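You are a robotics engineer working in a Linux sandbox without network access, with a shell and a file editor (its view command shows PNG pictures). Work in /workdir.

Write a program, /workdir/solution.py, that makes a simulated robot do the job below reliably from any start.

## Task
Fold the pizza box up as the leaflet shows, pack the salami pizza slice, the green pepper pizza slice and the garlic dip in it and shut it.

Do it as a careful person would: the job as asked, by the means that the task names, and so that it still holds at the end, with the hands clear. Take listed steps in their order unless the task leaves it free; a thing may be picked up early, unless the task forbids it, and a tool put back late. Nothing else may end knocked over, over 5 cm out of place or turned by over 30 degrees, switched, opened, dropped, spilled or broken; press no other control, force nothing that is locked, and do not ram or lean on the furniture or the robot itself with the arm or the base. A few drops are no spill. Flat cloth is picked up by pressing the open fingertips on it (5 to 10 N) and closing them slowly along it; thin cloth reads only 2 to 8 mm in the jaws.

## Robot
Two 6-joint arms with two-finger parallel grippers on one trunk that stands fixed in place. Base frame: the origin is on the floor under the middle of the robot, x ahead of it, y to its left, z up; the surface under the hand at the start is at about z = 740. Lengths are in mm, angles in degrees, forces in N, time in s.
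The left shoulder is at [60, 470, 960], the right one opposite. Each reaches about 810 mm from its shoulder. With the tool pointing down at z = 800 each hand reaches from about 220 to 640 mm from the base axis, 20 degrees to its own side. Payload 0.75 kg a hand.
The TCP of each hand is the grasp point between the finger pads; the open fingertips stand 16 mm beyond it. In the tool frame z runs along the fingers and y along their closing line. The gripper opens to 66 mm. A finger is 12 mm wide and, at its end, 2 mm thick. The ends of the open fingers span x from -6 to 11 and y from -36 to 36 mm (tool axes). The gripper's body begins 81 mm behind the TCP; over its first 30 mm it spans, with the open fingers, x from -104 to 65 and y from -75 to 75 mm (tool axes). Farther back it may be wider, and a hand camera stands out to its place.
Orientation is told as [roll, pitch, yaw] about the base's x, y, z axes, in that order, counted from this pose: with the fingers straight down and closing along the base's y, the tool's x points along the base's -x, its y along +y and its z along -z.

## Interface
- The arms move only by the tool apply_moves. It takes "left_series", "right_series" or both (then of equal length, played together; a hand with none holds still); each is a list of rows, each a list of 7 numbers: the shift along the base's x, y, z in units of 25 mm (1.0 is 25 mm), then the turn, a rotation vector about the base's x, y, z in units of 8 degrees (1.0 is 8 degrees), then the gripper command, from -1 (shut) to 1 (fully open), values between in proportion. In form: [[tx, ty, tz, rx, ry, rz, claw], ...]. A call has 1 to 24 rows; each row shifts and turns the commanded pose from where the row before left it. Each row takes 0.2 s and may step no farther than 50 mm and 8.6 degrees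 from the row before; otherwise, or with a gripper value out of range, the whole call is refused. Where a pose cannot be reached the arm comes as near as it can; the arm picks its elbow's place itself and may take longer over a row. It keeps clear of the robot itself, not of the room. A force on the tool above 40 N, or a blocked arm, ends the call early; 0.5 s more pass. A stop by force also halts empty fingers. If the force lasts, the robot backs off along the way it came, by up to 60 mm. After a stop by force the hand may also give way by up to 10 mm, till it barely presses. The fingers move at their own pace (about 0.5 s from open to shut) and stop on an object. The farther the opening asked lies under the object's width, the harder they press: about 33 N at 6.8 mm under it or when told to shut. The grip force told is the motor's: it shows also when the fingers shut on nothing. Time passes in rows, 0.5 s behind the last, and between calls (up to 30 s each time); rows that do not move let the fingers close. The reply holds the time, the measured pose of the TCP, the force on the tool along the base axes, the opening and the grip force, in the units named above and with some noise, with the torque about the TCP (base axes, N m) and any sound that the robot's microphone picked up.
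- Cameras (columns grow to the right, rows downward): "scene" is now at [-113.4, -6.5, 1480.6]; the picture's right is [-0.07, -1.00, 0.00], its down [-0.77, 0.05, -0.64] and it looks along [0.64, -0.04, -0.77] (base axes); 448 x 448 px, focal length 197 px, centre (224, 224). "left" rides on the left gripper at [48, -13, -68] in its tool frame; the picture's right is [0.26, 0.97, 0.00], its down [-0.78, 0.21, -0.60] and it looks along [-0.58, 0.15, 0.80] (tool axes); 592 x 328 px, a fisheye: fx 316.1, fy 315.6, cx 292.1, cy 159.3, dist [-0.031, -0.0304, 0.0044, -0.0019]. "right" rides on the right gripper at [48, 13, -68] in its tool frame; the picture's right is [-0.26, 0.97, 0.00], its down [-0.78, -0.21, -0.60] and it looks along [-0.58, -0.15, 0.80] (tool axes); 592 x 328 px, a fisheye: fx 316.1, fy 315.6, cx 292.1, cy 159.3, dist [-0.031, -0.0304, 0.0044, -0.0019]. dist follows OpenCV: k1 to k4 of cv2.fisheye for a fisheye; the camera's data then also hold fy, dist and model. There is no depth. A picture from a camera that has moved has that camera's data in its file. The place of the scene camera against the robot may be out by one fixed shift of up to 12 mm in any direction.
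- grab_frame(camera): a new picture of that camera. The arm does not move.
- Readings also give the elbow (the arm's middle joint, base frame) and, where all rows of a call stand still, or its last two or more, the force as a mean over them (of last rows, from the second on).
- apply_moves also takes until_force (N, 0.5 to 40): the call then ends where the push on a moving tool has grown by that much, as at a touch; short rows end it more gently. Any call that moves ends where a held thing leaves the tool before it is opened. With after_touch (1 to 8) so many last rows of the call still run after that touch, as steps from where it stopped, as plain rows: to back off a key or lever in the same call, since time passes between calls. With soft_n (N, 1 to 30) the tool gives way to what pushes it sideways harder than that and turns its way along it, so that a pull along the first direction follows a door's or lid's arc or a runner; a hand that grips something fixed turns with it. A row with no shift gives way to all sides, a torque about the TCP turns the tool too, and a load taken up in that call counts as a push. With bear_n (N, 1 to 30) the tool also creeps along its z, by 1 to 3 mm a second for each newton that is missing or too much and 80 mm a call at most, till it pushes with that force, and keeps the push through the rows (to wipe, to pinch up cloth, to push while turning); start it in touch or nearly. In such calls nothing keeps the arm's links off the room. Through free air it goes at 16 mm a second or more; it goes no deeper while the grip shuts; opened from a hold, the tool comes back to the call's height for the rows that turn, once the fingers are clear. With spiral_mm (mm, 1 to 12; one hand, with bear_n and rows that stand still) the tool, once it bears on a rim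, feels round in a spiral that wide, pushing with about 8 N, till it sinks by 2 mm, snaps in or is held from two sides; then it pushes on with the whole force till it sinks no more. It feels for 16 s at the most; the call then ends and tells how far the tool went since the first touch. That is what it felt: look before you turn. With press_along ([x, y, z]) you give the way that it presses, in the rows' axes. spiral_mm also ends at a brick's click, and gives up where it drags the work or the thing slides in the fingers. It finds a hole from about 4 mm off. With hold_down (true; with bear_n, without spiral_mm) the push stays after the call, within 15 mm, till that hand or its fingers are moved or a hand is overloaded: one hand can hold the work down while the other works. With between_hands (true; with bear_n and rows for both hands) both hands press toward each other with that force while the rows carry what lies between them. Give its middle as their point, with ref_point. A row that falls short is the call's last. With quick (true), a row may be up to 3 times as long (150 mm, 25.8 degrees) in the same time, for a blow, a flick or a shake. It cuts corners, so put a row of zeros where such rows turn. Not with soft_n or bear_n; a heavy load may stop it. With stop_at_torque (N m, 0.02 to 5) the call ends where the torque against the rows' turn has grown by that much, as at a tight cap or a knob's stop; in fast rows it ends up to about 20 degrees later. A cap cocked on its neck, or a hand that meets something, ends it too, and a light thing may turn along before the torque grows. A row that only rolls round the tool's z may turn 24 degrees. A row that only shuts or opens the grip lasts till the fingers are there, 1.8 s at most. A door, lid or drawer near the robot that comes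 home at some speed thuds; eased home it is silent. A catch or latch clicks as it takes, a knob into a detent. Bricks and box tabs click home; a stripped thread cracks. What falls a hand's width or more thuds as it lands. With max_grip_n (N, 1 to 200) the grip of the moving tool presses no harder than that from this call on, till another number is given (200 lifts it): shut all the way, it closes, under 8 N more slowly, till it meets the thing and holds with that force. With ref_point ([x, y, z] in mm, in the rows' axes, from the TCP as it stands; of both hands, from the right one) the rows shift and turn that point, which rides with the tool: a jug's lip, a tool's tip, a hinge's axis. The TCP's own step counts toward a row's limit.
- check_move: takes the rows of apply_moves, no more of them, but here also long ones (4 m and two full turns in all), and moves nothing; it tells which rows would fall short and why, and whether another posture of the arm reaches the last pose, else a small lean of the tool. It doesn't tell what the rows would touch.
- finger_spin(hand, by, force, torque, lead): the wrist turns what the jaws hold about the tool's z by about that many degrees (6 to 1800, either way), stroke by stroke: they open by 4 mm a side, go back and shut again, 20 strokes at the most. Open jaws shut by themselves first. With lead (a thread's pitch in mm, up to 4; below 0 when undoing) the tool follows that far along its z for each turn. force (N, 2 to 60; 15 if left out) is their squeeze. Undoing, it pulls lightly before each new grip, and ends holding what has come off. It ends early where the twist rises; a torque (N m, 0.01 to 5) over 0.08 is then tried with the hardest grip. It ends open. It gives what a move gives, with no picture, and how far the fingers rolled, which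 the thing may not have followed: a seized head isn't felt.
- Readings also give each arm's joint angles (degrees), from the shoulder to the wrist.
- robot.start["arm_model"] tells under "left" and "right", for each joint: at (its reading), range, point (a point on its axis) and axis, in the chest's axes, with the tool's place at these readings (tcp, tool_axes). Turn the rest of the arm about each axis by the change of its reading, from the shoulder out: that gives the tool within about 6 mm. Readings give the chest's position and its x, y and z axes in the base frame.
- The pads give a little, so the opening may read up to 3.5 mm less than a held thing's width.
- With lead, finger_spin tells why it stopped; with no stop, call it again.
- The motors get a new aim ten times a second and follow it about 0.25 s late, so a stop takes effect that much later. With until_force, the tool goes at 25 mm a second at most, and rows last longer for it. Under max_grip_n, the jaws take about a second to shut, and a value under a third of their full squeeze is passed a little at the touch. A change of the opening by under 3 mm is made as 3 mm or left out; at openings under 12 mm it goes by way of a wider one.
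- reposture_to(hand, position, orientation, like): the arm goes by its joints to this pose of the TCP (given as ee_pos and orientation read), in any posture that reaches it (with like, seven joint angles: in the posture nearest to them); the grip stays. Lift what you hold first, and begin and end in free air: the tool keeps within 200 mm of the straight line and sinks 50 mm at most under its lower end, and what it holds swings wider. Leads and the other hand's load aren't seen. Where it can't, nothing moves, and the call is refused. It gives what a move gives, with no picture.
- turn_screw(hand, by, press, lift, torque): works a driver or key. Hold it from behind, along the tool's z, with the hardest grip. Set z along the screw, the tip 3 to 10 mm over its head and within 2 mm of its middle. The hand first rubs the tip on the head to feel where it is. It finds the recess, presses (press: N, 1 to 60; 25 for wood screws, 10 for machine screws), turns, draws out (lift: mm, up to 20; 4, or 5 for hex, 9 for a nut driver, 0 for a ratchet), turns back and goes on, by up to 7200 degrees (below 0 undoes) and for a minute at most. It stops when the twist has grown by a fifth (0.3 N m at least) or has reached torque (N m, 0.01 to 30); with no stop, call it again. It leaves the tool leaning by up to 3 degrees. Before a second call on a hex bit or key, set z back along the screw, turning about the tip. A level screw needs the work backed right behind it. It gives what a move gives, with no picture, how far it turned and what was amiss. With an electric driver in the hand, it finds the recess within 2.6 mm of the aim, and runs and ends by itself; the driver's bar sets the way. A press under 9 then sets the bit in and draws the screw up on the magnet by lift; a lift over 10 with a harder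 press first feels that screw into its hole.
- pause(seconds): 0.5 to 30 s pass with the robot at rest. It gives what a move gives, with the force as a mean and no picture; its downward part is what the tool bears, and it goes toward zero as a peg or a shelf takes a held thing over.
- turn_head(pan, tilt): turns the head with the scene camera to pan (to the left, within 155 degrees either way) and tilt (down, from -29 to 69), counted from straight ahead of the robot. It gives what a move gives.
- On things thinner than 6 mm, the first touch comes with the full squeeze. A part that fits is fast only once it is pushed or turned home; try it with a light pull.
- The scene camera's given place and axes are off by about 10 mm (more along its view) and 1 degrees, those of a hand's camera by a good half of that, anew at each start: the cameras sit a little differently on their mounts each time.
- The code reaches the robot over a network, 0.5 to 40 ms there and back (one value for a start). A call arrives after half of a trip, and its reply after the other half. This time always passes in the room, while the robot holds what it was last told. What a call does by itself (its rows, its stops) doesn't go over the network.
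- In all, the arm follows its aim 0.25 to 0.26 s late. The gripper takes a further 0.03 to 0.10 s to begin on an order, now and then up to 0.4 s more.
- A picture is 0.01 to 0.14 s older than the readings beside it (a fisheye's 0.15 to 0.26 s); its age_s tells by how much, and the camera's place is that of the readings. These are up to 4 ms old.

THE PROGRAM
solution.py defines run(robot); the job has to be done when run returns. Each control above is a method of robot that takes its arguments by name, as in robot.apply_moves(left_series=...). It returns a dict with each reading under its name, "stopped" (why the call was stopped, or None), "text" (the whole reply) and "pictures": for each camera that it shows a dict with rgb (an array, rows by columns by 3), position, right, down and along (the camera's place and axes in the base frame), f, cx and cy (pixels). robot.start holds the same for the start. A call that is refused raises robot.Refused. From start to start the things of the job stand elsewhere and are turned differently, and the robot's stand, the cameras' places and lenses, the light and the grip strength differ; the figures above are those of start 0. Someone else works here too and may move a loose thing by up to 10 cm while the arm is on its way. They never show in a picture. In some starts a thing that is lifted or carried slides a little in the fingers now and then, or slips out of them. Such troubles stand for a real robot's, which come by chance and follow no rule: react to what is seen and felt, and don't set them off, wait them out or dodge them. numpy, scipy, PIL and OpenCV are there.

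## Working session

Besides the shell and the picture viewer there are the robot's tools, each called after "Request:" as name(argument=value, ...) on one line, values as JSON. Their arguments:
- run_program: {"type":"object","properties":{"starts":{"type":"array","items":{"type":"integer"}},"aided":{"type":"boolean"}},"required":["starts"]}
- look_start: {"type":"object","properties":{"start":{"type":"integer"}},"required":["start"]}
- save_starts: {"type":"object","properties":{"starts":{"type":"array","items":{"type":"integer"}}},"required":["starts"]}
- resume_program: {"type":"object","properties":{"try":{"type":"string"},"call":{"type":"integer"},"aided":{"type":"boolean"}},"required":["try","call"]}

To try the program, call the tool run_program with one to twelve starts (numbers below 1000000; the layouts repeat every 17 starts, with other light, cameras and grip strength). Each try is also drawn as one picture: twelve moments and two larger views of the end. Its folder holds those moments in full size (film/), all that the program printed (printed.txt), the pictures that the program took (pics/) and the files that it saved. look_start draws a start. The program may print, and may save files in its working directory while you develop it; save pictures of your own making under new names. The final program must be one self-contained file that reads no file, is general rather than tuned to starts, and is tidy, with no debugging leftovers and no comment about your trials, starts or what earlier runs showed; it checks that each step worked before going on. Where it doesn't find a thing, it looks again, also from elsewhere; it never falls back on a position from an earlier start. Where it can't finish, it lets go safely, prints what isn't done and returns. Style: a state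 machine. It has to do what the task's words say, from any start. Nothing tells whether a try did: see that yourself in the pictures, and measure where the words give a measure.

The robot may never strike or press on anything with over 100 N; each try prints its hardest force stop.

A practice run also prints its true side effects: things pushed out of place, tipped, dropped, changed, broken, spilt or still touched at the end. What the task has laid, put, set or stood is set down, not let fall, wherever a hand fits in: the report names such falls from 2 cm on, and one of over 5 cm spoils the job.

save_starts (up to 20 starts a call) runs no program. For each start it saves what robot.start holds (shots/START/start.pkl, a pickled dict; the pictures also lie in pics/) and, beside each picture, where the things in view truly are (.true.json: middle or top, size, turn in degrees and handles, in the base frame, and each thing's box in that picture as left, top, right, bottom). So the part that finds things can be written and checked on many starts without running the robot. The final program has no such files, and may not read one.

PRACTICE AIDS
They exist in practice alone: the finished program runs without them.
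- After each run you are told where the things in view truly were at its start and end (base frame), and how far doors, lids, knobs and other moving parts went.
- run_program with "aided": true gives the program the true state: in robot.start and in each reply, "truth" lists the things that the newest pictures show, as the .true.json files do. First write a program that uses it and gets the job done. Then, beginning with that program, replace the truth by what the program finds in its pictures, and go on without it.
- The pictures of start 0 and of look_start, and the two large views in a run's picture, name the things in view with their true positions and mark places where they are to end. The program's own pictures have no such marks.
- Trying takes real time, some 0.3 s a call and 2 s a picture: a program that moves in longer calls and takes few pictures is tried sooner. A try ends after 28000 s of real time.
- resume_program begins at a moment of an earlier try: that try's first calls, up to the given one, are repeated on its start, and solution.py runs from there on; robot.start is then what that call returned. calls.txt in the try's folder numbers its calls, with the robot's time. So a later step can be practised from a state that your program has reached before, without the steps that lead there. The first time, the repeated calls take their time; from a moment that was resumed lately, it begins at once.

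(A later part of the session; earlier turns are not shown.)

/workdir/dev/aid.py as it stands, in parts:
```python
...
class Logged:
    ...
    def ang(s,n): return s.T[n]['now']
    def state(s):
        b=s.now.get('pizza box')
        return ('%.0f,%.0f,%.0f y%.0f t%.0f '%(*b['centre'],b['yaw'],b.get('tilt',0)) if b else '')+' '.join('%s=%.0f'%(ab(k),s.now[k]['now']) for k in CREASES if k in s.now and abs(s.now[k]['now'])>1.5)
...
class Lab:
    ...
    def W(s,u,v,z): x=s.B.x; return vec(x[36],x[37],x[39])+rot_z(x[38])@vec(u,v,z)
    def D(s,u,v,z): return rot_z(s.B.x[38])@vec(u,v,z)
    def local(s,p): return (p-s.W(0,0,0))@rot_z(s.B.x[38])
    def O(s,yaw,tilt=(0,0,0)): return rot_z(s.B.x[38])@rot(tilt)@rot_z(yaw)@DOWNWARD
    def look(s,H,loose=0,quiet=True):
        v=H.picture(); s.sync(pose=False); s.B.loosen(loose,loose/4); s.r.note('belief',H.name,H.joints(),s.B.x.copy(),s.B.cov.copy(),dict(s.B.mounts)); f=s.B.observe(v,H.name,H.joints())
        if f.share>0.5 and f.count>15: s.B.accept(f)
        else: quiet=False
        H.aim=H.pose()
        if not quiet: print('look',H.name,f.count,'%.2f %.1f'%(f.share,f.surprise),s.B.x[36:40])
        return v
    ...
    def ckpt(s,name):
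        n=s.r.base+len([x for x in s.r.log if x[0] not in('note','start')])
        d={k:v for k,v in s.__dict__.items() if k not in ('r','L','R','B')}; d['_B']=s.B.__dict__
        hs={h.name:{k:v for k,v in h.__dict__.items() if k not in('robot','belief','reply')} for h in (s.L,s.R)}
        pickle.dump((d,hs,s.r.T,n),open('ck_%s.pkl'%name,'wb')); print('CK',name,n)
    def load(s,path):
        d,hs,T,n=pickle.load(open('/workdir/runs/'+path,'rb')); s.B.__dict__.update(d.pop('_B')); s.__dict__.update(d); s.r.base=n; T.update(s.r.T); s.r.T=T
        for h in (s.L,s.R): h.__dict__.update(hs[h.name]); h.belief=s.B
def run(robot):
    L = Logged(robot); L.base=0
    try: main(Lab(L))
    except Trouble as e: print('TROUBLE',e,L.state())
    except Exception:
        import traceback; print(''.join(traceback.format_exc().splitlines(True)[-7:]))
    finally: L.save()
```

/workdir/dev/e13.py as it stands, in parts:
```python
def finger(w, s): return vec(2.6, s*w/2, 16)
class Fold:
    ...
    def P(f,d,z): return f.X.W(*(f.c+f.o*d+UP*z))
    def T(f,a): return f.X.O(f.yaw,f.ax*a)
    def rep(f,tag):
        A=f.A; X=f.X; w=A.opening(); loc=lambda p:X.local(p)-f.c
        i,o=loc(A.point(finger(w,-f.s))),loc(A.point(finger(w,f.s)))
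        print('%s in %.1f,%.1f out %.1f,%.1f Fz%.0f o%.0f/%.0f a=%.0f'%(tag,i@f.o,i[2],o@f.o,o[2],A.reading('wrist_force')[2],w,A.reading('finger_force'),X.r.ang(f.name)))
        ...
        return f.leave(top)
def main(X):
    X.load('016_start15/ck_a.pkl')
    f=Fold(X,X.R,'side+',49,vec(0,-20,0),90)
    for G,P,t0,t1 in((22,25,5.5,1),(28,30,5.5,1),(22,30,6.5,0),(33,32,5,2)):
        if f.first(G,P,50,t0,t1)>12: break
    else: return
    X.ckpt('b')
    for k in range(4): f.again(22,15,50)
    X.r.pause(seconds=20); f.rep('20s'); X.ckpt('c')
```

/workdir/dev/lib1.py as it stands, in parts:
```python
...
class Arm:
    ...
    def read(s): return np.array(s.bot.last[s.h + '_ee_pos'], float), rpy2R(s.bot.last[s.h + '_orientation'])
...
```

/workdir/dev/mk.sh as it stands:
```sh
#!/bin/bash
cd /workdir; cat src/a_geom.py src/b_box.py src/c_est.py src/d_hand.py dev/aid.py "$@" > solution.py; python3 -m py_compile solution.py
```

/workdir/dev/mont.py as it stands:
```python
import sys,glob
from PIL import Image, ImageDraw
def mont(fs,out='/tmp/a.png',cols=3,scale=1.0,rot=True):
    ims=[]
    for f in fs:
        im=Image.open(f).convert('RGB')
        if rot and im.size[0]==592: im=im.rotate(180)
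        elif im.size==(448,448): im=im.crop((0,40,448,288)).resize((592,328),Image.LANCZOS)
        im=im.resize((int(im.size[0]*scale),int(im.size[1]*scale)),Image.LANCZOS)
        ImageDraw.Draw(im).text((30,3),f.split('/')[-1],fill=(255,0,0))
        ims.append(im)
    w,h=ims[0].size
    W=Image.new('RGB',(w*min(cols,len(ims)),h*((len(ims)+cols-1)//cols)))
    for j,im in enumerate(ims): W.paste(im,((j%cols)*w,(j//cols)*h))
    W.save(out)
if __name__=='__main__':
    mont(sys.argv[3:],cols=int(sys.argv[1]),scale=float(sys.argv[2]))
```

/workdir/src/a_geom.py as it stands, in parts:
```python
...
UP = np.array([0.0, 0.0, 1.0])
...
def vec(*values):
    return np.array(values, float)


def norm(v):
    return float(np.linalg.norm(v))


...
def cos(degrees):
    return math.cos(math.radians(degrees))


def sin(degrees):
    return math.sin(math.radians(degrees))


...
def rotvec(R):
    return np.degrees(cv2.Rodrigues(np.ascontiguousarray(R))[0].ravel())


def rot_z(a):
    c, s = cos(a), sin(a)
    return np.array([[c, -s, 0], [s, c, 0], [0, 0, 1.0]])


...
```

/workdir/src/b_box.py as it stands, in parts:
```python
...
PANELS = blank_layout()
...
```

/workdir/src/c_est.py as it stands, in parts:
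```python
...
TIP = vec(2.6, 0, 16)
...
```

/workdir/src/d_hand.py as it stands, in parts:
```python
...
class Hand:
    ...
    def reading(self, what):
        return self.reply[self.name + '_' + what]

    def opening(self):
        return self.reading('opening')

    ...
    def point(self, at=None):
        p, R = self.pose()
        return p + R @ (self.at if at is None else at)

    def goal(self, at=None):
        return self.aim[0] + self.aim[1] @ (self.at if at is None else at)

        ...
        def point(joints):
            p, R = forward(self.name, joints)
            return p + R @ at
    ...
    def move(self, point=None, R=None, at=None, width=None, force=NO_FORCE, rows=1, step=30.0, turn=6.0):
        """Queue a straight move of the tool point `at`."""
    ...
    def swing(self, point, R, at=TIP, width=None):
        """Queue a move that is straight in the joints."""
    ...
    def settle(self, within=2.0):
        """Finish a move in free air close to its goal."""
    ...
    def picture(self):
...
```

Request:
resume_program(try="016_start15", call=6, aided=true)

```text
start 15: the program ran to its end; ended at 80 s after 57 calls; force stops 0; side effects: pz box right side is still touched; picture: runs/017_start15/film.png
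truly, at the start (base frame, mm): pizza box middle [409.0, -217.0, 741.0], turned -8.0 degrees; salami pizza slice middle [542.0, 241.0, 761.0], turned -90.0 degrees; pizza box inside top [409.0, -216.0, 743.0], turned -8.0 degrees; green pepper pizza slice middle [455.0, 239.0, 761.0], turned 90.0 degrees; garlic dip middle [360.0, 240.0, 764.0], turned -90.0 degrees; pizza serving board middle [450.0, 240.0, 746.0], turned -90.0 degrees; pizza box left back ear middle [316.0, -86.0, 741.0], turned to 0.0 degrees (shut 90.0, open 0.0); pizza box lid flap middle [458.0, 113.0, 741.0], turned to 0.0 degrees (shut 90.0, open 0.0); pizza box left lid wing middle [343.0, 26.0, 741.0], turned to 0.0 degrees (shut 90.0, open 0.0); pizza box left side middle [299.0, -201.0, 741.0], turned to 0.0 degrees (shut 90.0, open 0.0); pizza box back wall middle [426.0, -102.0, 741.0], turned to -0.0 degrees (shut 90.0, open 0.0); pizza box lid middle [442.0, 8.0, 741.0], turned to 0.0 degrees (shut 90.0, open 0.0); pizza box right lid wing middle [543.0, -4.0, 741.0], turned to 0.0 degrees (shut 90.0, open 0.0); pizza box left front ear middle [282.0, -317.0, 741.0], turned to -0.0 degrees (shut 90.0, open 0.0); pizza box right back ear middle [536.0, -119.0, 741.0], turned to 0.0 degrees (shut 90.0, open 0.0); pizza box front wall middle [392.0, -332.0, 741.0], turned to -0.0 degrees (shut 90.0, open 0.0)
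truly, at the end (base frame, mm): pizza box middle [377.0, -205.0, 742.0], turned -9.0 degrees; salami pizza slice middle [542.0, 241.0, 761.0], turned -90.0 degrees; pizza box inside top [377.0, -203.0, 743.0], turned -9.0 degrees; green pepper pizza slice middle [455.0, 240.0, 761.0], turned 90.0 degrees; garlic dip middle [360.0, 241.0, 764.0], turned -90.0 degrees; pizza box right side middle [452.0, -216.0, 764.0], turned to 116.0 degrees (shut 90.0, open 0.0); pizza box right front ear middle [434.0, -332.0, 764.0], turned to -0.0 degrees (shut 90.0, open 0.0); pizza box right back ear middle [469.0, -102.0, 764.0], turned to 0.2 degrees (shut 90.0, open 0.0); pizza box front wall middle [359.0, -320.0, 742.0], turned to 0.3 degrees (shut 90.0, open 0.0); pizza box back wall middle [394.0, -90.0, 742.0], turned to 0.0 degrees (shut 90.0, open 0.0); pizza box wall top middle [355.0, -348.0, 742.0], turned to -0.1 degrees (shut 90.0, open 0.0); pizza box inner wall middle [351.0, -375.0, 742.0], turned to -0.1 degrees (shut 90.0, open 0.0); pizza box left side middle [267.0, -188.0, 741.0], turned to 0.1 degrees (shut 90.0, open 0.0); pizza box left front ear middle [249.0, -305.0, 742.0], turned to 0.0 degrees (shut 90.0, open 0.0); pizza box left back ear middle [284.0, -74.0, 742.0], turned to 0.1 degrees (shut 90.0, open 0.0); pizza box right lid wing middle [511.0, 8.0, 742.0], turned to 0.2 degrees (shut 90.0, open 0.0)
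truly, parts that move: pizza box left back ear turns from 90 (shut) to 0 (open) degrees: 0 at the start, 0 to 0.1 on the way, 0.1 at the end; pizza box lid flap turns from 90 (shut) to 0 (open) degrees: 0 at the start, 0 to 0 on the way, 0 at the end; pizza box left lid wing turns from 90 (shut) to 0 (open) degrees: 0 at the start, 0 to 0 on the way, 0 at the end; pizza box left side turns from 90 (shut) to 0 (open) degrees: 0 at the start, 0 to 0.1 on the way, 0.1 at the end; pizza box back wall turns from 90 (shut) to 0 (open) degrees: -0 at the start, -0 to 0.1 on the way, 0 at the end; pizza box lid turns from 90 (shut) to 0 (open) degrees: 0 at the start, 0 to 0 on the way, 0 at the end; pizza box right lid wing turns from 90 (shut) to 0 (open) degrees: 0 at the start, 0 to 0.2 on the way, 0.2 at the end; pizza box left front ear turns from 90 (shut) to 0 (open) degrees: -0 at the start, -0 to -0 on the way, 0 at the end
dn in -17.1,5.8 out 48.7,-0.1 Fz13 o66/0 a=0
cl in -12.3,3.0 out 41.7,1.2 Fz14 o54/5 a=2
top in -6.0,5.5 out -6.0,5.5 Fz11 o0/18 a=0
RES 398,-212,742 y-10 t0 
dn in -14.0,5.3 out 51.9,-0.1 Fz23 o66/0 a=0
cl in -10.2,3.0 out 44.8,1.0 Fz20 o55/6 a=1
top in -1.1,5.4 out -1.1,5.4 Fz17 o0/0 a=1
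RES 389,-211,742 y-9 t0 si+=3
dn in -13.4,6.6 out 52.4,0.1 Fz23 o66/0 a=3
cl in -8.6,3.2 out 46.1,2.5 Fz17 o55/5 a=6
top in -3.8,6.3 out -2.7,7.3 Fz21 o2/0 a=3
RES 383,-208,742 y-10 t0 si+=6
dn in -15.1,5.1 out 50.8,0.0 Fz25 o66/1 a=6
cl in -9.7,3.4 out 44.9,0.5 Fz19 o55/8 a=6
top in 0.4,15.7 out 24.5,40.0 Fz40 o34/33 a=58
RES 375,-205,742 y-10 t0 si+=26
CK b 56
grip in 5.3,5.7 out 41.8,5.8 Fz15 o36/18 a=30
top in 3.6,19.4 out 20.3,37.6 Fz28 o25/17 a=87
TROUBLE stopped in row 3 (right hand): the held thing left the tool; the commanded pose is now the measured one 377,-205,742 y-9 t0 si+=116
```

```bash
cd /workdir; head -8 runs/017_start15/calls.txt; tail -10 runs/017_start15/calls.txt; ls runs/017_start15; python3 dev/mont.py 3 0.8 $(ls runs/017_start15/pics/*_right.png | tail -3)
```

```text
1 2.4 s apply_moves
2 3.1 s apply_moves
3 3.1 s grab_frame
4 7.1 s apply_moves
5 7.9 s apply_moves
6 7.9 s grab_frame
7 9.3 s apply_moves
8 10.0 s apply_moves
54 65.5 s apply_moves
55 66.2 s apply_moves
56 66.3 s grab_frame
57 67.5 s apply_moves
58 68.3 s apply_moves
59 69.0 s apply_moves
60 70.0 s apply_moves
61 76.1 s apply_moves
62 78.5 s apply_moves
63 80.1 s apply_moves
calls.txt
ck_b.pkl
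film
film.png
log.pkl
pics
printed.txt
solution.py
```

View /tmp/a.png

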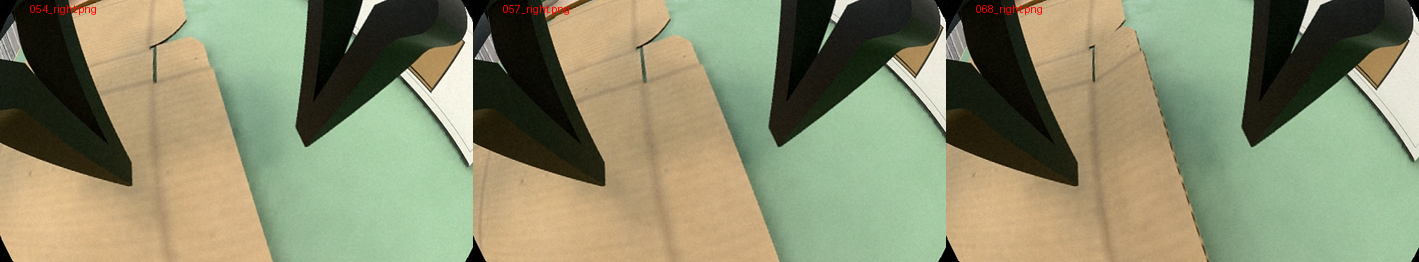

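```bash
cd /workdir; python3 - <<'E'
s=open('dev/e13.py').read()
open('dev/fold.py','w').write(s[:s.index('def main(X):')])
E
cat > dev/e14.py <<'E'
def tol(A,**k):
    try: A.run(**k)
    except Trouble as e: print('stop',str(e)[:70])
def main(X):
    X.load('017_start15/ck_b.pkl')
    A=X.R; f=Fold(X,X.R,'side+',49,vec(0,-20,0),90); s=f.s
    w=58
    A.move(f.P(-5,10),f.T(0),at=finger(w,-s),width=w).settle()
    A.move(f.P(-5,3),force=-12*UP,rows=2).run()
    A.width=0; A.move(rows=4,force=-12*UP).run(max_grip_n=14); f.rep('grip')
    A.at=finger(A.opening(),-s); A.move(f.P(-1,3),force=-15*UP)
    A.move(R=f.T(42),force=-15*UP,turn=7); tol(A); f.rep('top')
    for a in (25,12,0):
        A.width=0; A.move(f.P(-1,3),R=f.T(a),force=-8*UP,rows=2); tol(A); f.rep('back')
        if A.opening()<10: break
    for top in (10,25,35,45):
        A.move(f.P(0,12),f.T(0),at=TIP,width=34); tol(A,max_grip_n=200)
        A.move(f.P(0,60),f.T(0),at=TIP,width=66).run(True); X.look(A,8); print('RES',X.r.state())
        A.move(f.P(8,14),f.T(0),at=TIP,width=50).settle()
        A.move(f.P(0,8),width=0,rows=4); tol(A,max_grip_n=25); f.rep('faces')
        A.move(f.P(0,8),force=-6*UP); A.move(f.P(-6.5*sin(top),1.5+6.5*cos(top)),f.T(top),force=-6*UP); tol(A); f.rep(top)
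        A.move(f.P(0,8),f.T(top-25),force=-3*UP); tol(A); f.rep('b')
    A.move(f.P(0,12),f.T(10),at=TIP,width=40); tol(A,max_grip_n=200)
    A.move(f.P(0,70),f.T(0),at=TIP,width=66).run(True); X.look(A,8); print('RES',X.r.state())
    X.r.pause(seconds=25); A.picture(); print(X.r.state()); X.ckpt('c')
E
dev/mk.sh dev/fold.py dev/e14.py
```

```text
(no output)
```

Request:
resume_program(try="017_start15", call=56, aided=true)

```text
start 15: the program ran to its end; ended at 148 s after 53 calls; force stops 0; side effects: none; picture: runs/018_start15/film.png
truly, at the start (base frame, mm): pizza box middle [409.0, -217.0, 741.0], turned -8.0 degrees; salami pizza slice middle [542.0, 241.0, 761.0], turned -90.0 degrees; pizza box inside top [409.0, -216.0, 743.0], turned -8.0 degrees; green pepper pizza slice middle [455.0, 239.0, 761.0], turned 90.0 degrees; garlic dip middle [360.0, 240.0, 764.0], turned -90.0 degrees; pizza serving board middle [450.0, 240.0, 746.0], turned -90.0 degrees; pizza box left back ear middle [316.0, -86.0, 741.0], turned to 0.0 degrees (shut 90.0, open 0.0); pizza box lid flap middle [458.0, 113.0, 741.0], turned to 0.0 degrees (shut 90.0, open 0.0); pizza box left lid wing middle [343.0, 26.0, 741.0], turned to 0.0 degrees (shut 90.0, open 0.0); pizza box left side middle [299.0, -201.0, 741.0], turned to 0.0 degrees (shut 90.0, open 0.0); pizza box back wall middle [426.0, -102.0, 741.0], turned to -0.0 degrees (shut 90.0, open 0.0); pizza box lid middle [442.0, 8.0, 741.0], turned to 0.0 degrees (shut 90.0, open 0.0); pizza box right lid wing middle [543.0, -4.0, 741.0], turned to 0.0 degrees (shut 90.0, open 0.0); pizza box left front ear middle [282.0, -317.0, 741.0], turned to -0.0 degrees (shut 90.0, open 0.0);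 pizza box right back ear middle [536.0, -119.0, 741.0], turned to 0.0 degrees (shut 90.0, open 0.0); pizza box front wall middle [392.0, -332.0, 741.0], turned to -0.0 degrees (shut 90.0, open 0.0)
truly, at the end (base frame, mm): pizza box middle [379.0, -204.0, 742.0], turned -9.0 degrees; salami pizza slice middle [542.0, 241.0, 761.0], turned -91.0 degrees; pizza box inside top [379.0, -202.0, 743.0], turned -9.0 degrees; green pepper pizza slice middle [455.0, 241.0, 761.0], turned 89.0 degrees; garlic dip middle [360.0, 243.0, 764.0], turned -91.0 degrees; pizza box right side middle [487.0, -220.0, 751.0], turned to 23.6 degrees (shut 90.0, open 0.0); pizza box right front ear middle [469.0, -337.0, 751.0], turned to -0.0 degrees (shut 90.0, open 0.0); pizza box right back ear middle [504.0, -106.0, 751.0], turned to 0.2 degrees (shut 90.0, open 0.0); pizza box front wall middle [361.0, -319.0, 742.0], turned to 0.0 degrees (shut 90.0, open 0.0); pizza box wall top middle [357.0, -346.0, 742.0], turned to -0.0 degrees (shut 90.0, open 0.0); pizza box back wall middle [396.0, -89.0, 741.0], turned to -0.0 degrees (shut 90.0, open 0.0); pizza box inner wall middle [353.0, -374.0, 742.0], turned to -0.0 degrees (shut 90.0, open 0.0); pizza box left side middle [269.0, -187.0, 742.0], turned to 0.0 degrees (shut 90.0, open 0.0); pizza box left front ear middle [251.0, -303.0, 742.0], turned to 0.0 degrees (shut 90.0, open 0.0); pizza box left back ear middle [286.0, -73.0, 742.0], turned to 0.0 degrees (shut 90.0, open 0.0); pizza box right lid wing middle [513.0, 9.0, 742.0], turned to 0.3 degrees (shut 90.0, open 0.0)
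truly, parts that move: pizza box left back ear turns from 90 (shut) to 0 (open) degrees: 0 at the start, 0 to 0.1 on the way, 0 at the end; pizza box lid flap turns from 90 (shut) to 0 (open) degrees: 0 at the start, 0 to 0 on the way, 0 at the end; pizza box left lid wing turns from 90 (shut) to 0 (open) degrees: 0 at the start, 0 to 0 on the way, 0 at the end; pizza box left side turns from 90 (shut) to 0 (open) degrees: 0 at the start, 0 to 0 on the way, 0 at the end; pizza box back wall turns from 90 (shut) to 0 (open) degrees: -0 at the start, -0 to 0.1 on the way, -0 at the end; pizza box lid turns from 90 (shut) to 0 (open) degrees: 0 at the start, 0 to 0 on the way, 0 at the end; pizza box right lid wing turns from 90 (shut) to 0 (open) degrees: 0 at the start, 0 to 0.3 on the way, 0.3 at the end; pizza box left front ear turns from 90 (shut) to 0 (open) degrees: -0 at the start, -0 to -0 on the way, 0 at the end
grip in 2.0,3.4 out 43.4,3.1 Fz17 o41/12 a=27
top in 3.4,9.8 out 30.8,32.0 Fz20 o35/12 a=69
back in 4.0,10.0 out 33.8,23.5 Fz15 o33/12 a=56
back in 5.6,9.0 out 37.2,15.6 Fz13 o32/12 a=44
back in 6.5,8.1 out 38.8,8.4 Fz13 o32/12 a=33
RES 354,-202,742 y-12 t0 si+=31
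faces in -5.2,8.6 out 10.8,8.7 Fz0 o16/1 a=16
10 in -5.8,3.8 out -5.8,3.8 Fz-2 o0/26 a=24
b in -5.2,4.2 out -5.2,4.2 Fz7 o0/25 a=24
RES 369,-207,742 y-10 t0 si+=24
faces in -1.9,6.3 out -0.4,6.3 Fz-3 o2/0 a=24
25 in -12.6,4.1 out -12.6,4.1 Fz-4 o0/26 a=24
b in -3.0,6.5 out -3.0,6.5 Fz2 o0/26 a=24
RES 377,-209,742 y-10 t0 si+=24
faces in -1.2,8.2 out 2.2,8.2 Fz-1 o3/0 a=24
35 in -11.2,4.1 out -11.2,4.1 Fz5 o0/25 a=24
b in -3.0,5.6 out -3.0,5.6 Fz2 o0/26 a=24
RES 384,-208,742 y-8 t0 si+=24
faces in -1.5,8.0 out 6.9,8.0 Fz-2 o8/0 a=23
45 in -8.8,5.4 out -8.8,5.4 Fz9 o0/0 a=24
b in -3.4,5.7 out -2.6,6.0 Fz2 o1/0 a=24
RES 379,-204,742 y-9 t0 si+=24
379,-204,742 y-9 t0 si+=24
CK c 109
```

```bash
cd /workdir; cat >> dev/fold.py <<'E'
def tol(A,**k):
    try: A.run(**k); return True
    except Trouble as e: print('stop',str(e)[:70])
def on(f,th,d): return f.P(d*cos(th),1.5+d*sin(th))
def faces(f,lean,d=14,G=25):
    A,X,s=f.A,f.X,f.s; th=X.r.ang(f.name)
    if th>55: lean=90-th
    e=vec(f.L*cos(th),1.5+f.L*sin(th)); g=90-lean
    x=e[0]-(e[1]-4)*math.tan(math.radians(lean))+6; w=50
    A.move(f.P(x+40*sin(lean),4+40*cos(lean)),f.T(-lean),at=finger(w,s),width=w).settle()
    A.move(f.P(x,4 if th<55 else 12)).run(True)
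    A.at=TIP; A.move(on(f,g,d),width=0,rows=5); tol(A,max_grip_n=G); f.rep('faces')
def bend(f,th,d=14,P=5):
    A=f.A
    g=90+rotvec(A.aim[1]@f.T(0).T)@f.X.D(*f.ax)
    for t in np.linspace(g,th,int(abs(th-g)/6)+2)[1:]: A.move(on(f,t,d),f.T(t-90),at=TIP,force=-P*UP)
    tol(A); f.rep('bend%d'%th)
def free(f):
    A,X=f.A,f.X
    A.move(width=40,rows=2); tol(A,max_grip_n=200)
    A.move(A.goal()-A.aim[1][:,2]*50,width=66).run(True)
    A.move(f.P(10,70),f.T(0)).run(True); X.look(A,8); print('RES',X.r.state())
E
cat > dev/e15.py <<'E'
def main(X):
    X.load('018_start15/ck_c.pkl')
    A=X.R; f=Fold(X,X.R,'side+',49,vec(0,-20,0),90); s=f.s
    for top,hold in ((92,0),(92,30),(115,0),(135,0),(135,30)):
        faces(f,26); bend(f,top)
        if hold: X.r.pause(seconds=hold); f.rep('held')
        bend(f,max(66,top-35),P=1); free(f)
    X.r.pause(seconds=25); A.picture(); print(X.r.state()); X.ckpt('d')
E
dev/mk.sh dev/fold.py dev/e15.py
```

```text
(no output)
```

Request:
resume_program(try="018_start15", call=109, aided=true)

```text
start 15: the program ran to its end; ended at 304 s after 62 calls; force stops 0; side effects: none; picture: runs/019_start15/film.png
truly, at the start (base frame, mm): pizza box middle [409.0, -217.0, 741.0], turned -8.0 degrees; salami pizza slice middle [542.0, 241.0, 761.0], turned -90.0 degrees; pizza box inside top [409.0, -216.0, 743.0], turned -8.0 degrees; green pepper pizza slice middle [455.0, 239.0, 761.0], turned 90.0 degrees; garlic dip middle [360.0, 240.0, 764.0], turned -90.0 degrees; pizza serving board middle [450.0, 240.0, 746.0], turned -90.0 degrees; pizza box left back ear middle [316.0, -86.0, 741.0], turned to 0.0 degrees (shut 90.0, open 0.0); pizza box lid flap middle [458.0, 113.0, 741.0], turned to 0.0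 degrees (shut 90.0, open 0.0); pizza box left lid wing middle [343.0, 26.0, 741.0], turned to 0.0 degrees (shut 90.0, open 0.0); pizza box left side middle [299.0, -201.0, 741.0], turned to 0.0 degrees (shut 90.0, open 0.0); pizza box back wall middle [426.0, -102.0, 741.0], turned to -0.0 degrees (shut 90.0, open 0.0); pizza box lid middle [442.0, 8.0, 741.0], turned to 0.0 degrees (shut 90.0, open 0.0); pizza box right lid wing middle [543.0, -4.0, 741.0], turned to 0.0 degrees (shut 90.0, open 0.0); pizza box left front ear middle [282.0, -317.0, 741.0], turned to -0.0 degrees (shut 90.0, open 0.0); pizza box right back ear middle [536.0, -119.0, 741.0], turned to 0.0 degrees (shut 90.0, open 0.0); pizza box front wall middle [392.0, -332.0, 741.0], turned to -0.0 degrees (shut 90.0, open 0.0)
truly, at the end (base frame, mm): pizza box middle [332.0, -203.0, 742.0], turned -9.0 degrees; salami pizza slice middle [542.0, 242.0, 761.0], turned -91.0 degrees; pizza box inside top [333.0, -202.0, 743.0], turned -9.0 degrees; green pepper pizza slice middle [455.0, 242.0, 761.0], turned 89.0 degrees; garlic dip middle [360.0, 243.0, 764.0], turned -91.0 degrees; pizza box right side middle [423.0, -218.0, 766.0], turned to 78.2 degrees (shut 90.0, open 0.0); pizza box right front ear middle [404.0, -334.0, 765.0], turned to -0.3 degrees (shut 90.0, open 0.0); pizza box right back ear middle [441.0, -103.0, 765.0], turned to 0.2 degrees (shut 90.0, open 0.0); pizza box front wall middle [314.0, -318.0, 742.0], turned to 0.1 degrees (shut 90.0, open 0.0); pizza box wall top middle [310.0, -346.0, 742.0], turned to -0.0 degrees (shut 90.0, open 0.0); pizza box back wall middle [351.0, -89.0, 742.0], turned to -0.0 degrees (shut 90.0, open 0.0); pizza box inner wall middle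 [305.0, -373.0, 742.0], turned to -0.0 degrees (shut 90.0, open 0.0); pizza box left side middle [223.0, -186.0, 742.0], turned to 0.0 degrees (shut 90.0, open 0.0); pizza box right lid wing middle [468.0, 8.0, 742.0], turned to 0.3 degrees (shut 90.0, open 0.0); pizza box left back ear middle [241.0, -72.0, 742.0], turned to 1.0 degrees (shut 90.0, open 0.0); pizza box lid middle [368.0, 21.0, 741.0], turned to 0.0 degrees (shut 90.0, open 0.0)
truly, parts that move: pizza box left back ear turns from 90 (shut) to 0 (open) degrees: 0 at the start, 0 to 1 on the way, 1 at the end; pizza box lid flap turns from 90 (shut) to 0 (open) degrees: 0 at the start, 0 to 0 on the way, 0 at the end; pizza box left lid wing turns from 90 (shut) to 0 (open) degrees: 0 at the start, 0 to 0 on the way, 0 at the end; pizza box left side turns from 90 (shut) to 0 (open) degrees: 0 at the start, 0 to 0 on the way, 0 at the end; pizza box back wall turns from 90 (shut) to 0 (open) degrees: -0 at the start, -0.9 to 0.8 on the way, -0 at the end; pizza box lid turns from 90 (shut) to 0 (open) degrees: 0 at the start, 0 to 0 on the way, 0 at the end; pizza box right lid wing turns from 90 (shut) to 0 (open) degrees: 0 at the start, 0 to 0.3 on the way, 0.3 at the end; pizza box left front ear turns from 90 (shut) to 0 (open) degrees: -0 at the start, -0 to 0.2 on the way, 0.1 at the end
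faces in 3.8,22.0 out 12.3,17.9 Fz3 o10/15 a=38
bend92 in -7.9,30.2 out 0.1,30.5 Fz12 o8/23 a=68
bend66 in 4.7,27.5 out 9.6,25.3 Fz11 o5/28 a=50
RES 362,-204,742 y-9 t0 si+=34
faces in 3.4,21.1 out 7.5,19.1 Fz6 o5/14 a=54
bend92 in -5.5,23.8 out -3.2,23.8 Fz7 o2/30 a=88
held in -5.5,23.8 out -3.2,23.8 Fz7 o2/30 a=90
bend66 in 5.2,23.2 out 7.0,22.5 Fz10 o2/29 a=66
RES 358,-204,742 y-9 t0 si+=52
faces in 2.3,16.0 out 4.4,14.9 Fz5 o2/33 a=62
bend115 in -12.4,15.3 out -10.7,16.1 Fz-2 o2/33 a=112
bend80 in 0.7,18.0 out 2.6,17.7 Fz4 o2/33 a=80
RES 352,-204,742 y-9 t0 si+=57
faces in 5.5,18.5 out 8.1,16.9 Fz4 o3/9 a=53
bend135 in -19.9,16.7 out -18.4,17.9 Fz11 o2/33 a=131
bend100 in -6.2,22.6 out -4.3,23.0 Fz1 o2/32 a=99
RES 338,-201,742 y-9 t0 si+=66
faces in 0.7,16.8 out 2.8,15.9 Fz7 o2/32 a=65
bend135 in -15.7,13.7 out -14.3,15.0 Fz11 o2/33 a=131
held in -15.7,13.7 out -14.3,15.0 Fz11 o2/33 a=132
bend100 in -6.8,19.1 out -5.0,19.4 Fz2 o2/33 a=99
RES 332,-203,742 y-9 t0 si+=78
332,-203,742 y-9 t0 si+=78
CK d 171
```

```bash
cd /workdir; python3 - <<'E'
import pickle,numpy as np
np.set_printoptions(precision=2,suppress=True)
l=pickle.load(open('runs/019_start15/log.pkl','rb'))
for k,(n,kw,r) in enumerate(l):
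    if n in('apply_moves','pause'):
        t=r.get('truth'); t=t['things'] if isinstance(t,dict) else t
        a=[x.get('now') for x in t if x['name']=='pizza box right side']; b=[(x['centre'],x.get('tilt')) for x in t if x['name']=='pizza box']
        if r['right_opening']<12: print(k,n[:5],r['clock'],r['right_wrist_force'],r['right_moment'],r['right_opening'],r['right_finger_force'],r['right_orientation'],a,b)
print(l[5][2]['text'])
E
```

```text
4 apply 153.1 [7.2, 2.5, 2.6] [-0.02, 0.26, -0.09] 9.5 14.8 [26.7, -3.0, 84.1] [37.5] [([360.0, -203.0, 741.0], 0)]
5 apply 154.7 [-0.9, 0.7, 12.5] [-0.34, 0.72, -0.24] 8.0 23.4 [-0.7, -1.1, 84.8] [67.8] [([361.0, -203.0, 741.0], 0)]
6 apply 156.7 [-6.8, -1.8, 11.1] [-0.08, 0.33, -0.3] 5.3 28.1 [24.8, -3.4, 84.1] [50.1] [([364.0, -204.0, 741.0], 0)]
16 apply 166.4 [4.0, 1.6, 6.5] [0.07, 0.2, 0.0] 4.6 13.6 [27.1, -2.5, 83.2] [54.3] [([353.0, -203.0, 741.0], 0)]
17 apply 168.0 [1.4, 1.8, 7.1] [-0.08, 0.37, -0.05] 2.3 30.2 [-0.5, -0.5, 84.4] [88.0] [([356.0, -204.0, 741.0], 0)]
18 pause 198.5 [0.6, 2.0, 4.5] [0.04, 0.32, 0.01] 1.9 29.1 [-0.9, -0.6, 84.6] [90.3] [([358.0, -204.0, 741.0], 0)]
19 apply 200.1 [-3.1, -0.5, 9.5] [-0.22, 0.1, 0.08] 1.9 28.8 [24.6, -2.6, 83.9] [65.7] [([358.0, -204.0, 741.0], 0)]
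29 apply 209.5 [-6.4, -2.1, 5.3] [-0.08, 0.07, -0.03] 2.3 32.9 [27.7, -1.7, 84.1] [61.5] [([354.0, -202.0, 741.0], 0)]
30 apply 211.9 [4.3, 2.5, -1.9] [-0.38, 0.19, -0.09] 1.9 32.8 [-22.4, 1.0, 84.3] [111.9] [([350.0, -201.0, 742.0], 1)]
31 apply 213.6 [-5.2, -3.0, 3.5] [0.23, -0.02, 0.02] 1.9 32.8 [10.9, -1.3, 85.0] [80.3] [([356.0, -205.0, 742.0], 1)]
41 apply 222.9 [-8.5, -3.0, 3.8] [0.01, 0.03, -0.03] 3.0 9.1 [33.4, -2.9, 84.4] [53.0] [([346.0, -202.0, 741.0], 0)]
42 apply 226.1 [0.3, -0.4, 10.9] [-0.28, 0.09, -0.16] 1.9 33.3 [-42.2, 1.9, 84.8] [131.3] [([341.0, -201.0, 741.0], 0)]
43 apply 227.8 [-3.2, -2.8, 0.8] [0.06, 0.02, 0.01] 1.9 32.4 [-9.0, -0.1, 85.6] [99.3] [([349.0, -204.0, 743.0], 1)]
55 apply 238.3 [-5.9, -2.3, 6.7] [-0.21, 0.12, -0.06] 2.3 32.5 [25.4, -1.7, 83.9] [64.8] [([333.0, -202.0, 742.0], 0)]
56 apply 241.2 [0.4, -1.0, 10.9] [-0.17, 0.06, -0.24] 1.9 32.6 [-42.3, 1.8, 83.4] [131.3] [([330.0, -200.0, 741.0], 0)]
57 pause 271.8 [0.5, -0.3, 9.9] [-0.01, -0.02, -0.06] 1.9 32.7 [-42.5, 2.0, 83.8] [131.6] [([330.0, -200.0, 741.0], 0)]
58 apply 273.5 [-4.2, -3.0, 1.8] [0.08, -0.02, -0.01] 1.9 32.7 [-8.7, 0.0, 84.6] [99.2] [([334.0, -205.0, 743.0], 1)]
clock: 154.7
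left_ee_pos: [368.9, 196.7, 1015.5]
left_orientation: [0.7, 0.9, -0.1]
left_wrist_force: [1.4, -1.2, 1.2]
left_moment: [0.12, 0.01, 0.04]
left_opening: 66.1
left_finger_force: 0.0
left_joint angles: [41.5, 11.4, 0.0, 83.8, 0.1, 86.0, 41.3]
left_elbow: [147.9, 392.0, 1241.9]
right_ee_pos: [458.4, -234.4, 786.4]
right_orientation: [-0.7, -1.1, 84.8]
right_wrist_force: [-0.9, 0.7, 12.5]
right_moment: [-0.34, 0.72, -0.24]
right_opening: 8.0
right_finger_force: 23.4
right_joint angles: [30.4, 35.3, 0.0, 92.6, 0.6, 50.9, -54.8]
right_elbow: [251.1, -358.1, 1169.9]
right joints allow a turn about the tool's z of: [230.0, -120.0]
chest position: [-0.3, 0.1, 960.2]
chest axes: [[1.0, 0.0, 0.0003], [0.0, 1.0, -0.0001], [-0.0003, 0.0001, 1.0]]
head pan, tilt: [-4.8, 45.4]
```

```bash
cd /workdir; cat > dev/sweep.py <<'E'
def finger(w, s): return vec(2.6, s*w/2, 16)
def tol(A,**k):
    try: A.run(**k); return True
    except Trouble as e: print('stop',str(e)[:70])
class Fold:
    def __init__(f,X,A,name,L,mid,yaw):
        f.X,f.A,f.name,f.L,f.yaw=X,A,name,L,yaw
        _,pt,out,_=PANELS[name]; f.o=vec(*out,0); f.ax=vec(out[1],-out[0],0); f.c=vec(*pt,0)+mid
        f.s=np.sign((rot_z(yaw)@vec(0,1,0))@f.o)
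    def P(f,x,z): return f.X.W(*(f.c-f.o*x+UP*z))
    def T(f,a): return f.X.O(f.yaw,f.ax*a)
    def th(f): return f.X.r.ang(f.name)+(f.X.r.ang('top') if f.name=='inner' else 0)
    def rep(f,tag):
        A=f.A; X=f.X; w=A.opening(); loc=lambda p:X.local(p)-f.c
        i,o=loc(A.point(finger(w,-f.s))),loc(A.point(finger(w,f.s)))
        print('%s in %.0f,%.1f out %.0f,%.1f F%.0f o%.0f/%.0f a=%.0f'%(tag,-i@f.o,i[2],-o@f.o,o[2],A.reading('wrist_force')[2],w,A.reading('finger_force'),f.th()),end=' | ')
    def edge(f,th): return vec(-f.L*cos(th)-1.5*sin(th),1.5+f.L*sin(th)-1.5*cos(th))
    def sweep(f,tmax=48,G=15,P=24,hold=0):
        A,X,s,L=f.A,f.X,f.s,f.L
        A.swing(f.P(-15,75),f.T(0),at=TIP,width=66).run(True); X.look(A,8)
        th0=f.th(); E=f.edge(th0); w=66
        if th0<7:
            A.move(f.P(-L-5,7),f.T(-5),at=finger(w,s)).settle(); A.move(f.P(-L-4,0),force=-2*UP,rows=2); A.move(f.P(-L+1,0),force=-2*UP,rows=2)
            A.move(R=f.T(-4),force=-P*UP,rows=2).run()
            for a,wk in((-3,63),(-2,59.8),(-1,59.8),(0,56.6)):
                A.move(f.P(-L+1,max(0,3-63*sin(-a))),f.T(a),at=finger(max(wk,60),s),width=wk,force=-P*UP)
            A.run(max_grip_n=G); xi=A.opening()+1.5-L
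        else:
            xi=min(w-5+E[0]+0.1*E[1],L-5)
            A.move(f.P(xi,10),f.T(0),at=finger(w,-s)).settle(); A.move(f.P(xi,3),force=-P*UP,rows=3)
            w=xi-E[0]-0.1*E[1]
            A.move(at=finger(66,-s),force=-P*UP); p=A.goal()
            A.move(p,at=finger(w,-s),width=w-4,force=-P*UP,rows=2).run(max_grip_n=G)
        f.rep('pinch')
        A.at=finger(A.opening(),-s); p=A.goal(); p[2]=f.P(0,3)[2]
        s0=max(0,E[1]-3); path=[]
        for th in np.arange(th0,175,1.0):
            d=f.edge(th)-vec(xi,3); D=norm(d); sk=min(s0,max(18,s0-(th-th0)*0.7))
            t=math.degrees(math.atan2(d[1],-d[0])-math.asin(min(1,sk/D))); w=math.sqrt(max(0,D*D-sk*sk))-0.1*sk
            if not path or t>path[-1][0]+5 or w<path[-1][1]-5 or t>=tmax: path.append((min(max(t,0),tmax),w,th))
            if t>=tmax or w<20: break
        t,w,th=path[-1]; full=th-t>42
        for t,w,_ in path[1:]: A.move(p,f.T(t),at=finger(w-1,-s),width=max(0,w-7),force=-P*UP)
        ok=tol(A); f.rep('top%.0f/%.0f'%(th,w))
        if ok and full:
            for wk in np.arange(w-6,2,-6): A.move(p,at=finger(wk,-s),width=max(0,wk-6),force=-P*0.7*UP)
            tol(A); f.rep('shut')
        if hold: X.r.pause(seconds=hold); f.rep('held')
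        w=A.opening(); A.at=finger(w,-s); p=A.point()
        A.move(p+2*UP,at=finger(w,-s)); 
        for k in (1,2,3,4): A.move(p+(2+k)*UP,f.T(t*(1-k/4)),at=finger(w+(66-w)*min(1,k/3),-s),width=w+(66-w)*min(1,k/3),turn=8)
        tol(A,max_grip_n=200)
        A.move(f.P(-15,75),f.T(0),at=TIP).run(True); X.look(A,8); print('RES',X.r.state())
        return f.th()
E
cat > dev/e16.py <<'E'
def main(X):
    X.load('016_start15/ck_a.pkl')
    A=X.R
    f=Fold(X,A,'side+',49,vec(0,-20,0),90)
    for k in range(5):
        if f.sweep(48 if f.th()<60 else 38,hold=0 if f.th()<60 else 3)>85: break
    X.ckpt('b')
    f=Fold(X,A,'side-',49,vec(0,-20,0),90)
    for k in range(5):
        if f.sweep(48 if f.th()<15 else 40 if f.th()<60 else 33,hold=0 if f.th()<60 else 10)>85: break
    X.ckpt('c')
E
dev/mk.sh dev/sweep.py dev/e16.py
```

```text
(no output)
```

Request:
resume_program(try="016_start15", call=6, aided=true)

```text
start 15: the program ran to its end; ended at 123 s after 105 calls; force stops 0; side effects: none; picture: runs/020_start15/film.png
truly, at the start (base frame, mm): pizza box middle [409.0, -217.0, 741.0], turned -8.0 degrees; salami pizza slice middle [542.0, 241.0, 761.0], turned -90.0 degrees; pizza box inside top [409.0, -216.0, 743.0], turned -8.0 degrees; green pepper pizza slice middle [455.0, 239.0, 761.0], turned 90.0 degrees; garlic dip middle [360.0, 240.0, 764.0], turned -90.0 degrees; pizza serving board middle [450.0, 240.0, 746.0], turned -90.0 degrees; pizza box left back ear middle [316.0, -86.0, 741.0], turned to 0.0 degrees (shut 90.0, open 0.0); pizza box lid flap middle [458.0, 113.0, 741.0], turned to 0.0 degrees (shut 90.0, open 0.0); pizza box left lid wing middle [343.0, 26.0, 741.0], turned to 0.0 degrees (shut 90.0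, open 0.0); pizza box left side middle [299.0, -201.0, 741.0], turned to 0.0 degrees (shut 90.0, open 0.0); pizza box back wall middle [426.0, -102.0, 741.0], turned to -0.0 degrees (shut 90.0, open 0.0); pizza box lid middle [442.0, 8.0, 741.0], turned to 0.0 degrees (shut 90.0, open 0.0); pizza box right lid wing middle [543.0, -4.0, 741.0], turned to 0.0 degrees (shut 90.0, open 0.0); pizza box left front ear middle [282.0, -317.0, 741.0], turned to -0.0 degrees (shut 90.0, open 0.0); pizza box right back ear middle [536.0, -119.0, 741.0], turned to 0.0 degrees (shut 90.0, open 0.0); pizza box front wall middle [392.0, -332.0, 741.0], turned to -0.0 degrees (shut 90.0, open 0.0)
truly, at the end (base frame, mm): pizza box middle [340.0, -219.0, 742.0], turned -15.0 degrees; salami pizza slice middle [542.0, 241.0, 761.0], turned -90.0 degrees; pizza box inside top [340.0, -218.0, 743.0], turned -15.0 degrees; green pepper pizza slice middle [455.0, 241.0, 761.0], turned 90.0 degrees; garlic dip middle [360.0, 241.0, 764.0], turned -90.0 degrees; pizza box left side middle [233.0, -190.0, 742.0], turned to 0.0 degrees (shut 90.0, open 0.0); pizza box left front ear middle [202.0, -303.0, 742.0], turned to 0.0 degrees (shut 90.0, open 0.0); pizza box front wall middle [309.0, -332.0, 742.0], turned to 0.0 degrees (shut 90.0, open 0.0); pizza box wall top middle [302.0, -358.0, 742.0], turned to -0.0 degrees (shut 90.0, open 0.0); pizza box inner wall middle [295.0, -385.0, 742.0], turned to -0.0 degrees (shut 90.0, open 0.0); pizza box left back ear middle [263.0, -78.0, 742.0], turned to 0.0 degrees (shut 90.0, open 0.0); pizza box back wall middle [371.0, -107.0, 742.0], turned to -0.0 degrees (shut 90.0, open 0.0); pizza box right side middle [447.0, -249.0, 742.0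], turned to 0.7 degrees (shut 90.0, open 0.0); pizza box right front ear middle [416.0, -362.0, 742.0], turned to 0.0 degrees (shut 90.0, open 0.0); pizza box right back ear middle [477.0, -137.0, 742.0], turned to 0.0 degrees (shut 90.0, open 0.0); pizza box left lid wing middle [303.0, 30.0, 742.0], turned to 0.0 degrees (shut 90.0, open 0.0)
truly, parts that move: pizza box left back ear turns from 90 (shut) to 0 (open) degrees: 0 at the start, 0 to 0 on the way, 0 at the end; pizza box lid flap turns from 90 (shut) to 0 (open) degrees: 0 at the start, 0 to 0 on the way, -0 at the end; pizza box left lid wing turns from 90 (shut) to 0 (open) degrees: 0 at the start, 0 to 0 on the way, 0 at the end; pizza box left side turns from 90 (shut) to 0 (open) degrees: 0 at the start, 0 to 0 on the way, 0 at the end; pizza box back wall turns from 90 (shut) to 0 (open) degrees: -0 at the start, -0.1 to -0 on the way, -0 at the end; pizza box lid turns from 90 (shut) to 0 (open) degrees: 0 at the start, 0 to 0 on the way, 0 at the end; pizza box right lid wing turns from 90 (shut) to 0 (open) degrees: 0 at the start, 0 to 0 on the way, 0 at the end; pizza box left front ear turns from 90 (shut) to 0 (open) degrees: -0 at the start, -0 to -0 on the way, 0 at the end
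pinch in 12,3.5 out -48,3.0 F14 o60/10 a=3 | top62/55 in 14,5.9 out -19,37.6 F20 o46/0 a=0 | RES 398,-214,741 y-10 t0 
pinch in 14,3.5 out -44,2.7 F13 o58/6 a=2 | top60/54 in 16,5.7 out -18,37.3 F22 o46/0 a=0 | RES 383,-210,741 y-11 t0 
pinch in 12,3.2 out -47,2.8 F14 o60/8 a=3 | top62/55 in 12,5.5 out -22,37.9 F21 o47/0 a=0 | RES 373,-205,742 y-12 t0 
pinch in 14,3.4 out -45,2.3 F14 o59/8 a=2 | top61/55 in 14,5.4 out -20,37.3 F22 o47/0 a=0 | RES 364,-204,742 y-14 t0 
pinch in 14,3.3 out -45,2.5 F12 o59/8 a=3 | top62/55 in 16,5.0 out -20,38.1 F25 o48/0 a=1 | RES 351,-202,742 y-16 t0 
CK b 64
pinch in 3,13.0 out -54,11.2 F2 o57/0 a=0 | top60/53 in 4,5.3 out -28,35.5 F20 o45/0 a=0 | RES 350,-203,742 y-16 t0 
pinch in 11,34.8 out -47,32.5 F2 o58/0 a=0 | top61/54 in 28,5.5 out -12,24.5 F24 o47/0 a=0 | RES 340,-219,742 y-15 t0 
pinch in 6,78.9 out -57,78.2 F3 o63/0 a=0 | top65/57 in 42,37.0 out -11,22.4 F3 o56/0 a=0 | RES 340,-219,742 y-15 t0 
TROUBLE the right hand cannot reach [ 234. -215.  763.] 340,-219,742 y-15 t0
```

```bash
cd /workdir; python3 - <<'E'
import pickle,numpy as np
l=pickle.load(open('runs/020_start15/log.pkl','rb'))
seen=set()
for k,(n,kw,r) in enumerate(l):
    if n=='apply_moves':
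        for line in r['text'].split('\n'):
            if not line.startswith(('left_','right_','clock','chest','head','right joints','left joints')) and line[:25] not in seen: print(k,line[:400], r['right_ee_pos']); seen.add(line[:25])
E
cat > dev/e17.py <<'E'
def main(X):
    X.load('016_start15/ck_a.pkl')
    A=X.R
    f=Fold(X,A,'side+',49,vec(0,-20,0),90); s=f.s; L=49
    for G,P,N in ((15,24,0),(10,34,0),(22,34,0),(22,34,10),(33,34,10)):
        A.swing(f.P(-15,75),f.T(0),at=TIP,width=66).run(True,max_grip_n=200); X.look(A,8); w=66
        A.move(f.P(-L-5,7),f.T(-5),at=finger(w,s)).settle(); A.move(f.P(-L-4,0),force=-2*UP,rows=2); A.move(f.P(-L+1,0),force=-2*UP,rows=2)
        A.move(R=f.T(-4),force=-P*UP,rows=2).run(); F=-P*UP-N*X.D(*f.o)
        for a,wk in((-3,63),(-2.5,59.8),(-2,56.6)):
            A.move(f.P(-L+1,max(0,3-63*sin(-a))),f.T(a),at=finger(max(wk,60),s),width=wk,force=F)
        A.run(max_grip_n=G); print('\nGPN',G,P,N,end=' '); f.rep('pinch')
        A.at=finger(A.opening(),-s); p=A.goal(); p[2]=f.P(0,3)[2]; A.width=44
        for a in (0,3,6,9,12,15,18,22,27):
            A.move(p,f.T(a),force=F); ok=tol(A)
            print('%d:%.1f/%.1f/%.0f/%.0f'%(a,f.th(),A.opening(),A.reading('finger_force'),A.reading('wrist_force')[2]),end=' ')
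            if not ok or (a>0 and f.th()<a-2): break
        A.move(p+3*UP,f.T(0),at=finger(60,-s),width=66,rows=3); tol(A,max_grip_n=200); A.move(f.P(-15,30),f.T(0),at=TIP).run(); print('res',f.th())
        if f.th()>8: break
E
dev/mk.sh dev/sweep.py dev/e17.py
```

```text
73 right hand out of reach, approached as far as the arm can: row 3 (row 3: the arm would meet the robot's body; short by 14.0 mm and 1.0 degrees) [245.3, -195.9, 780.4]
```

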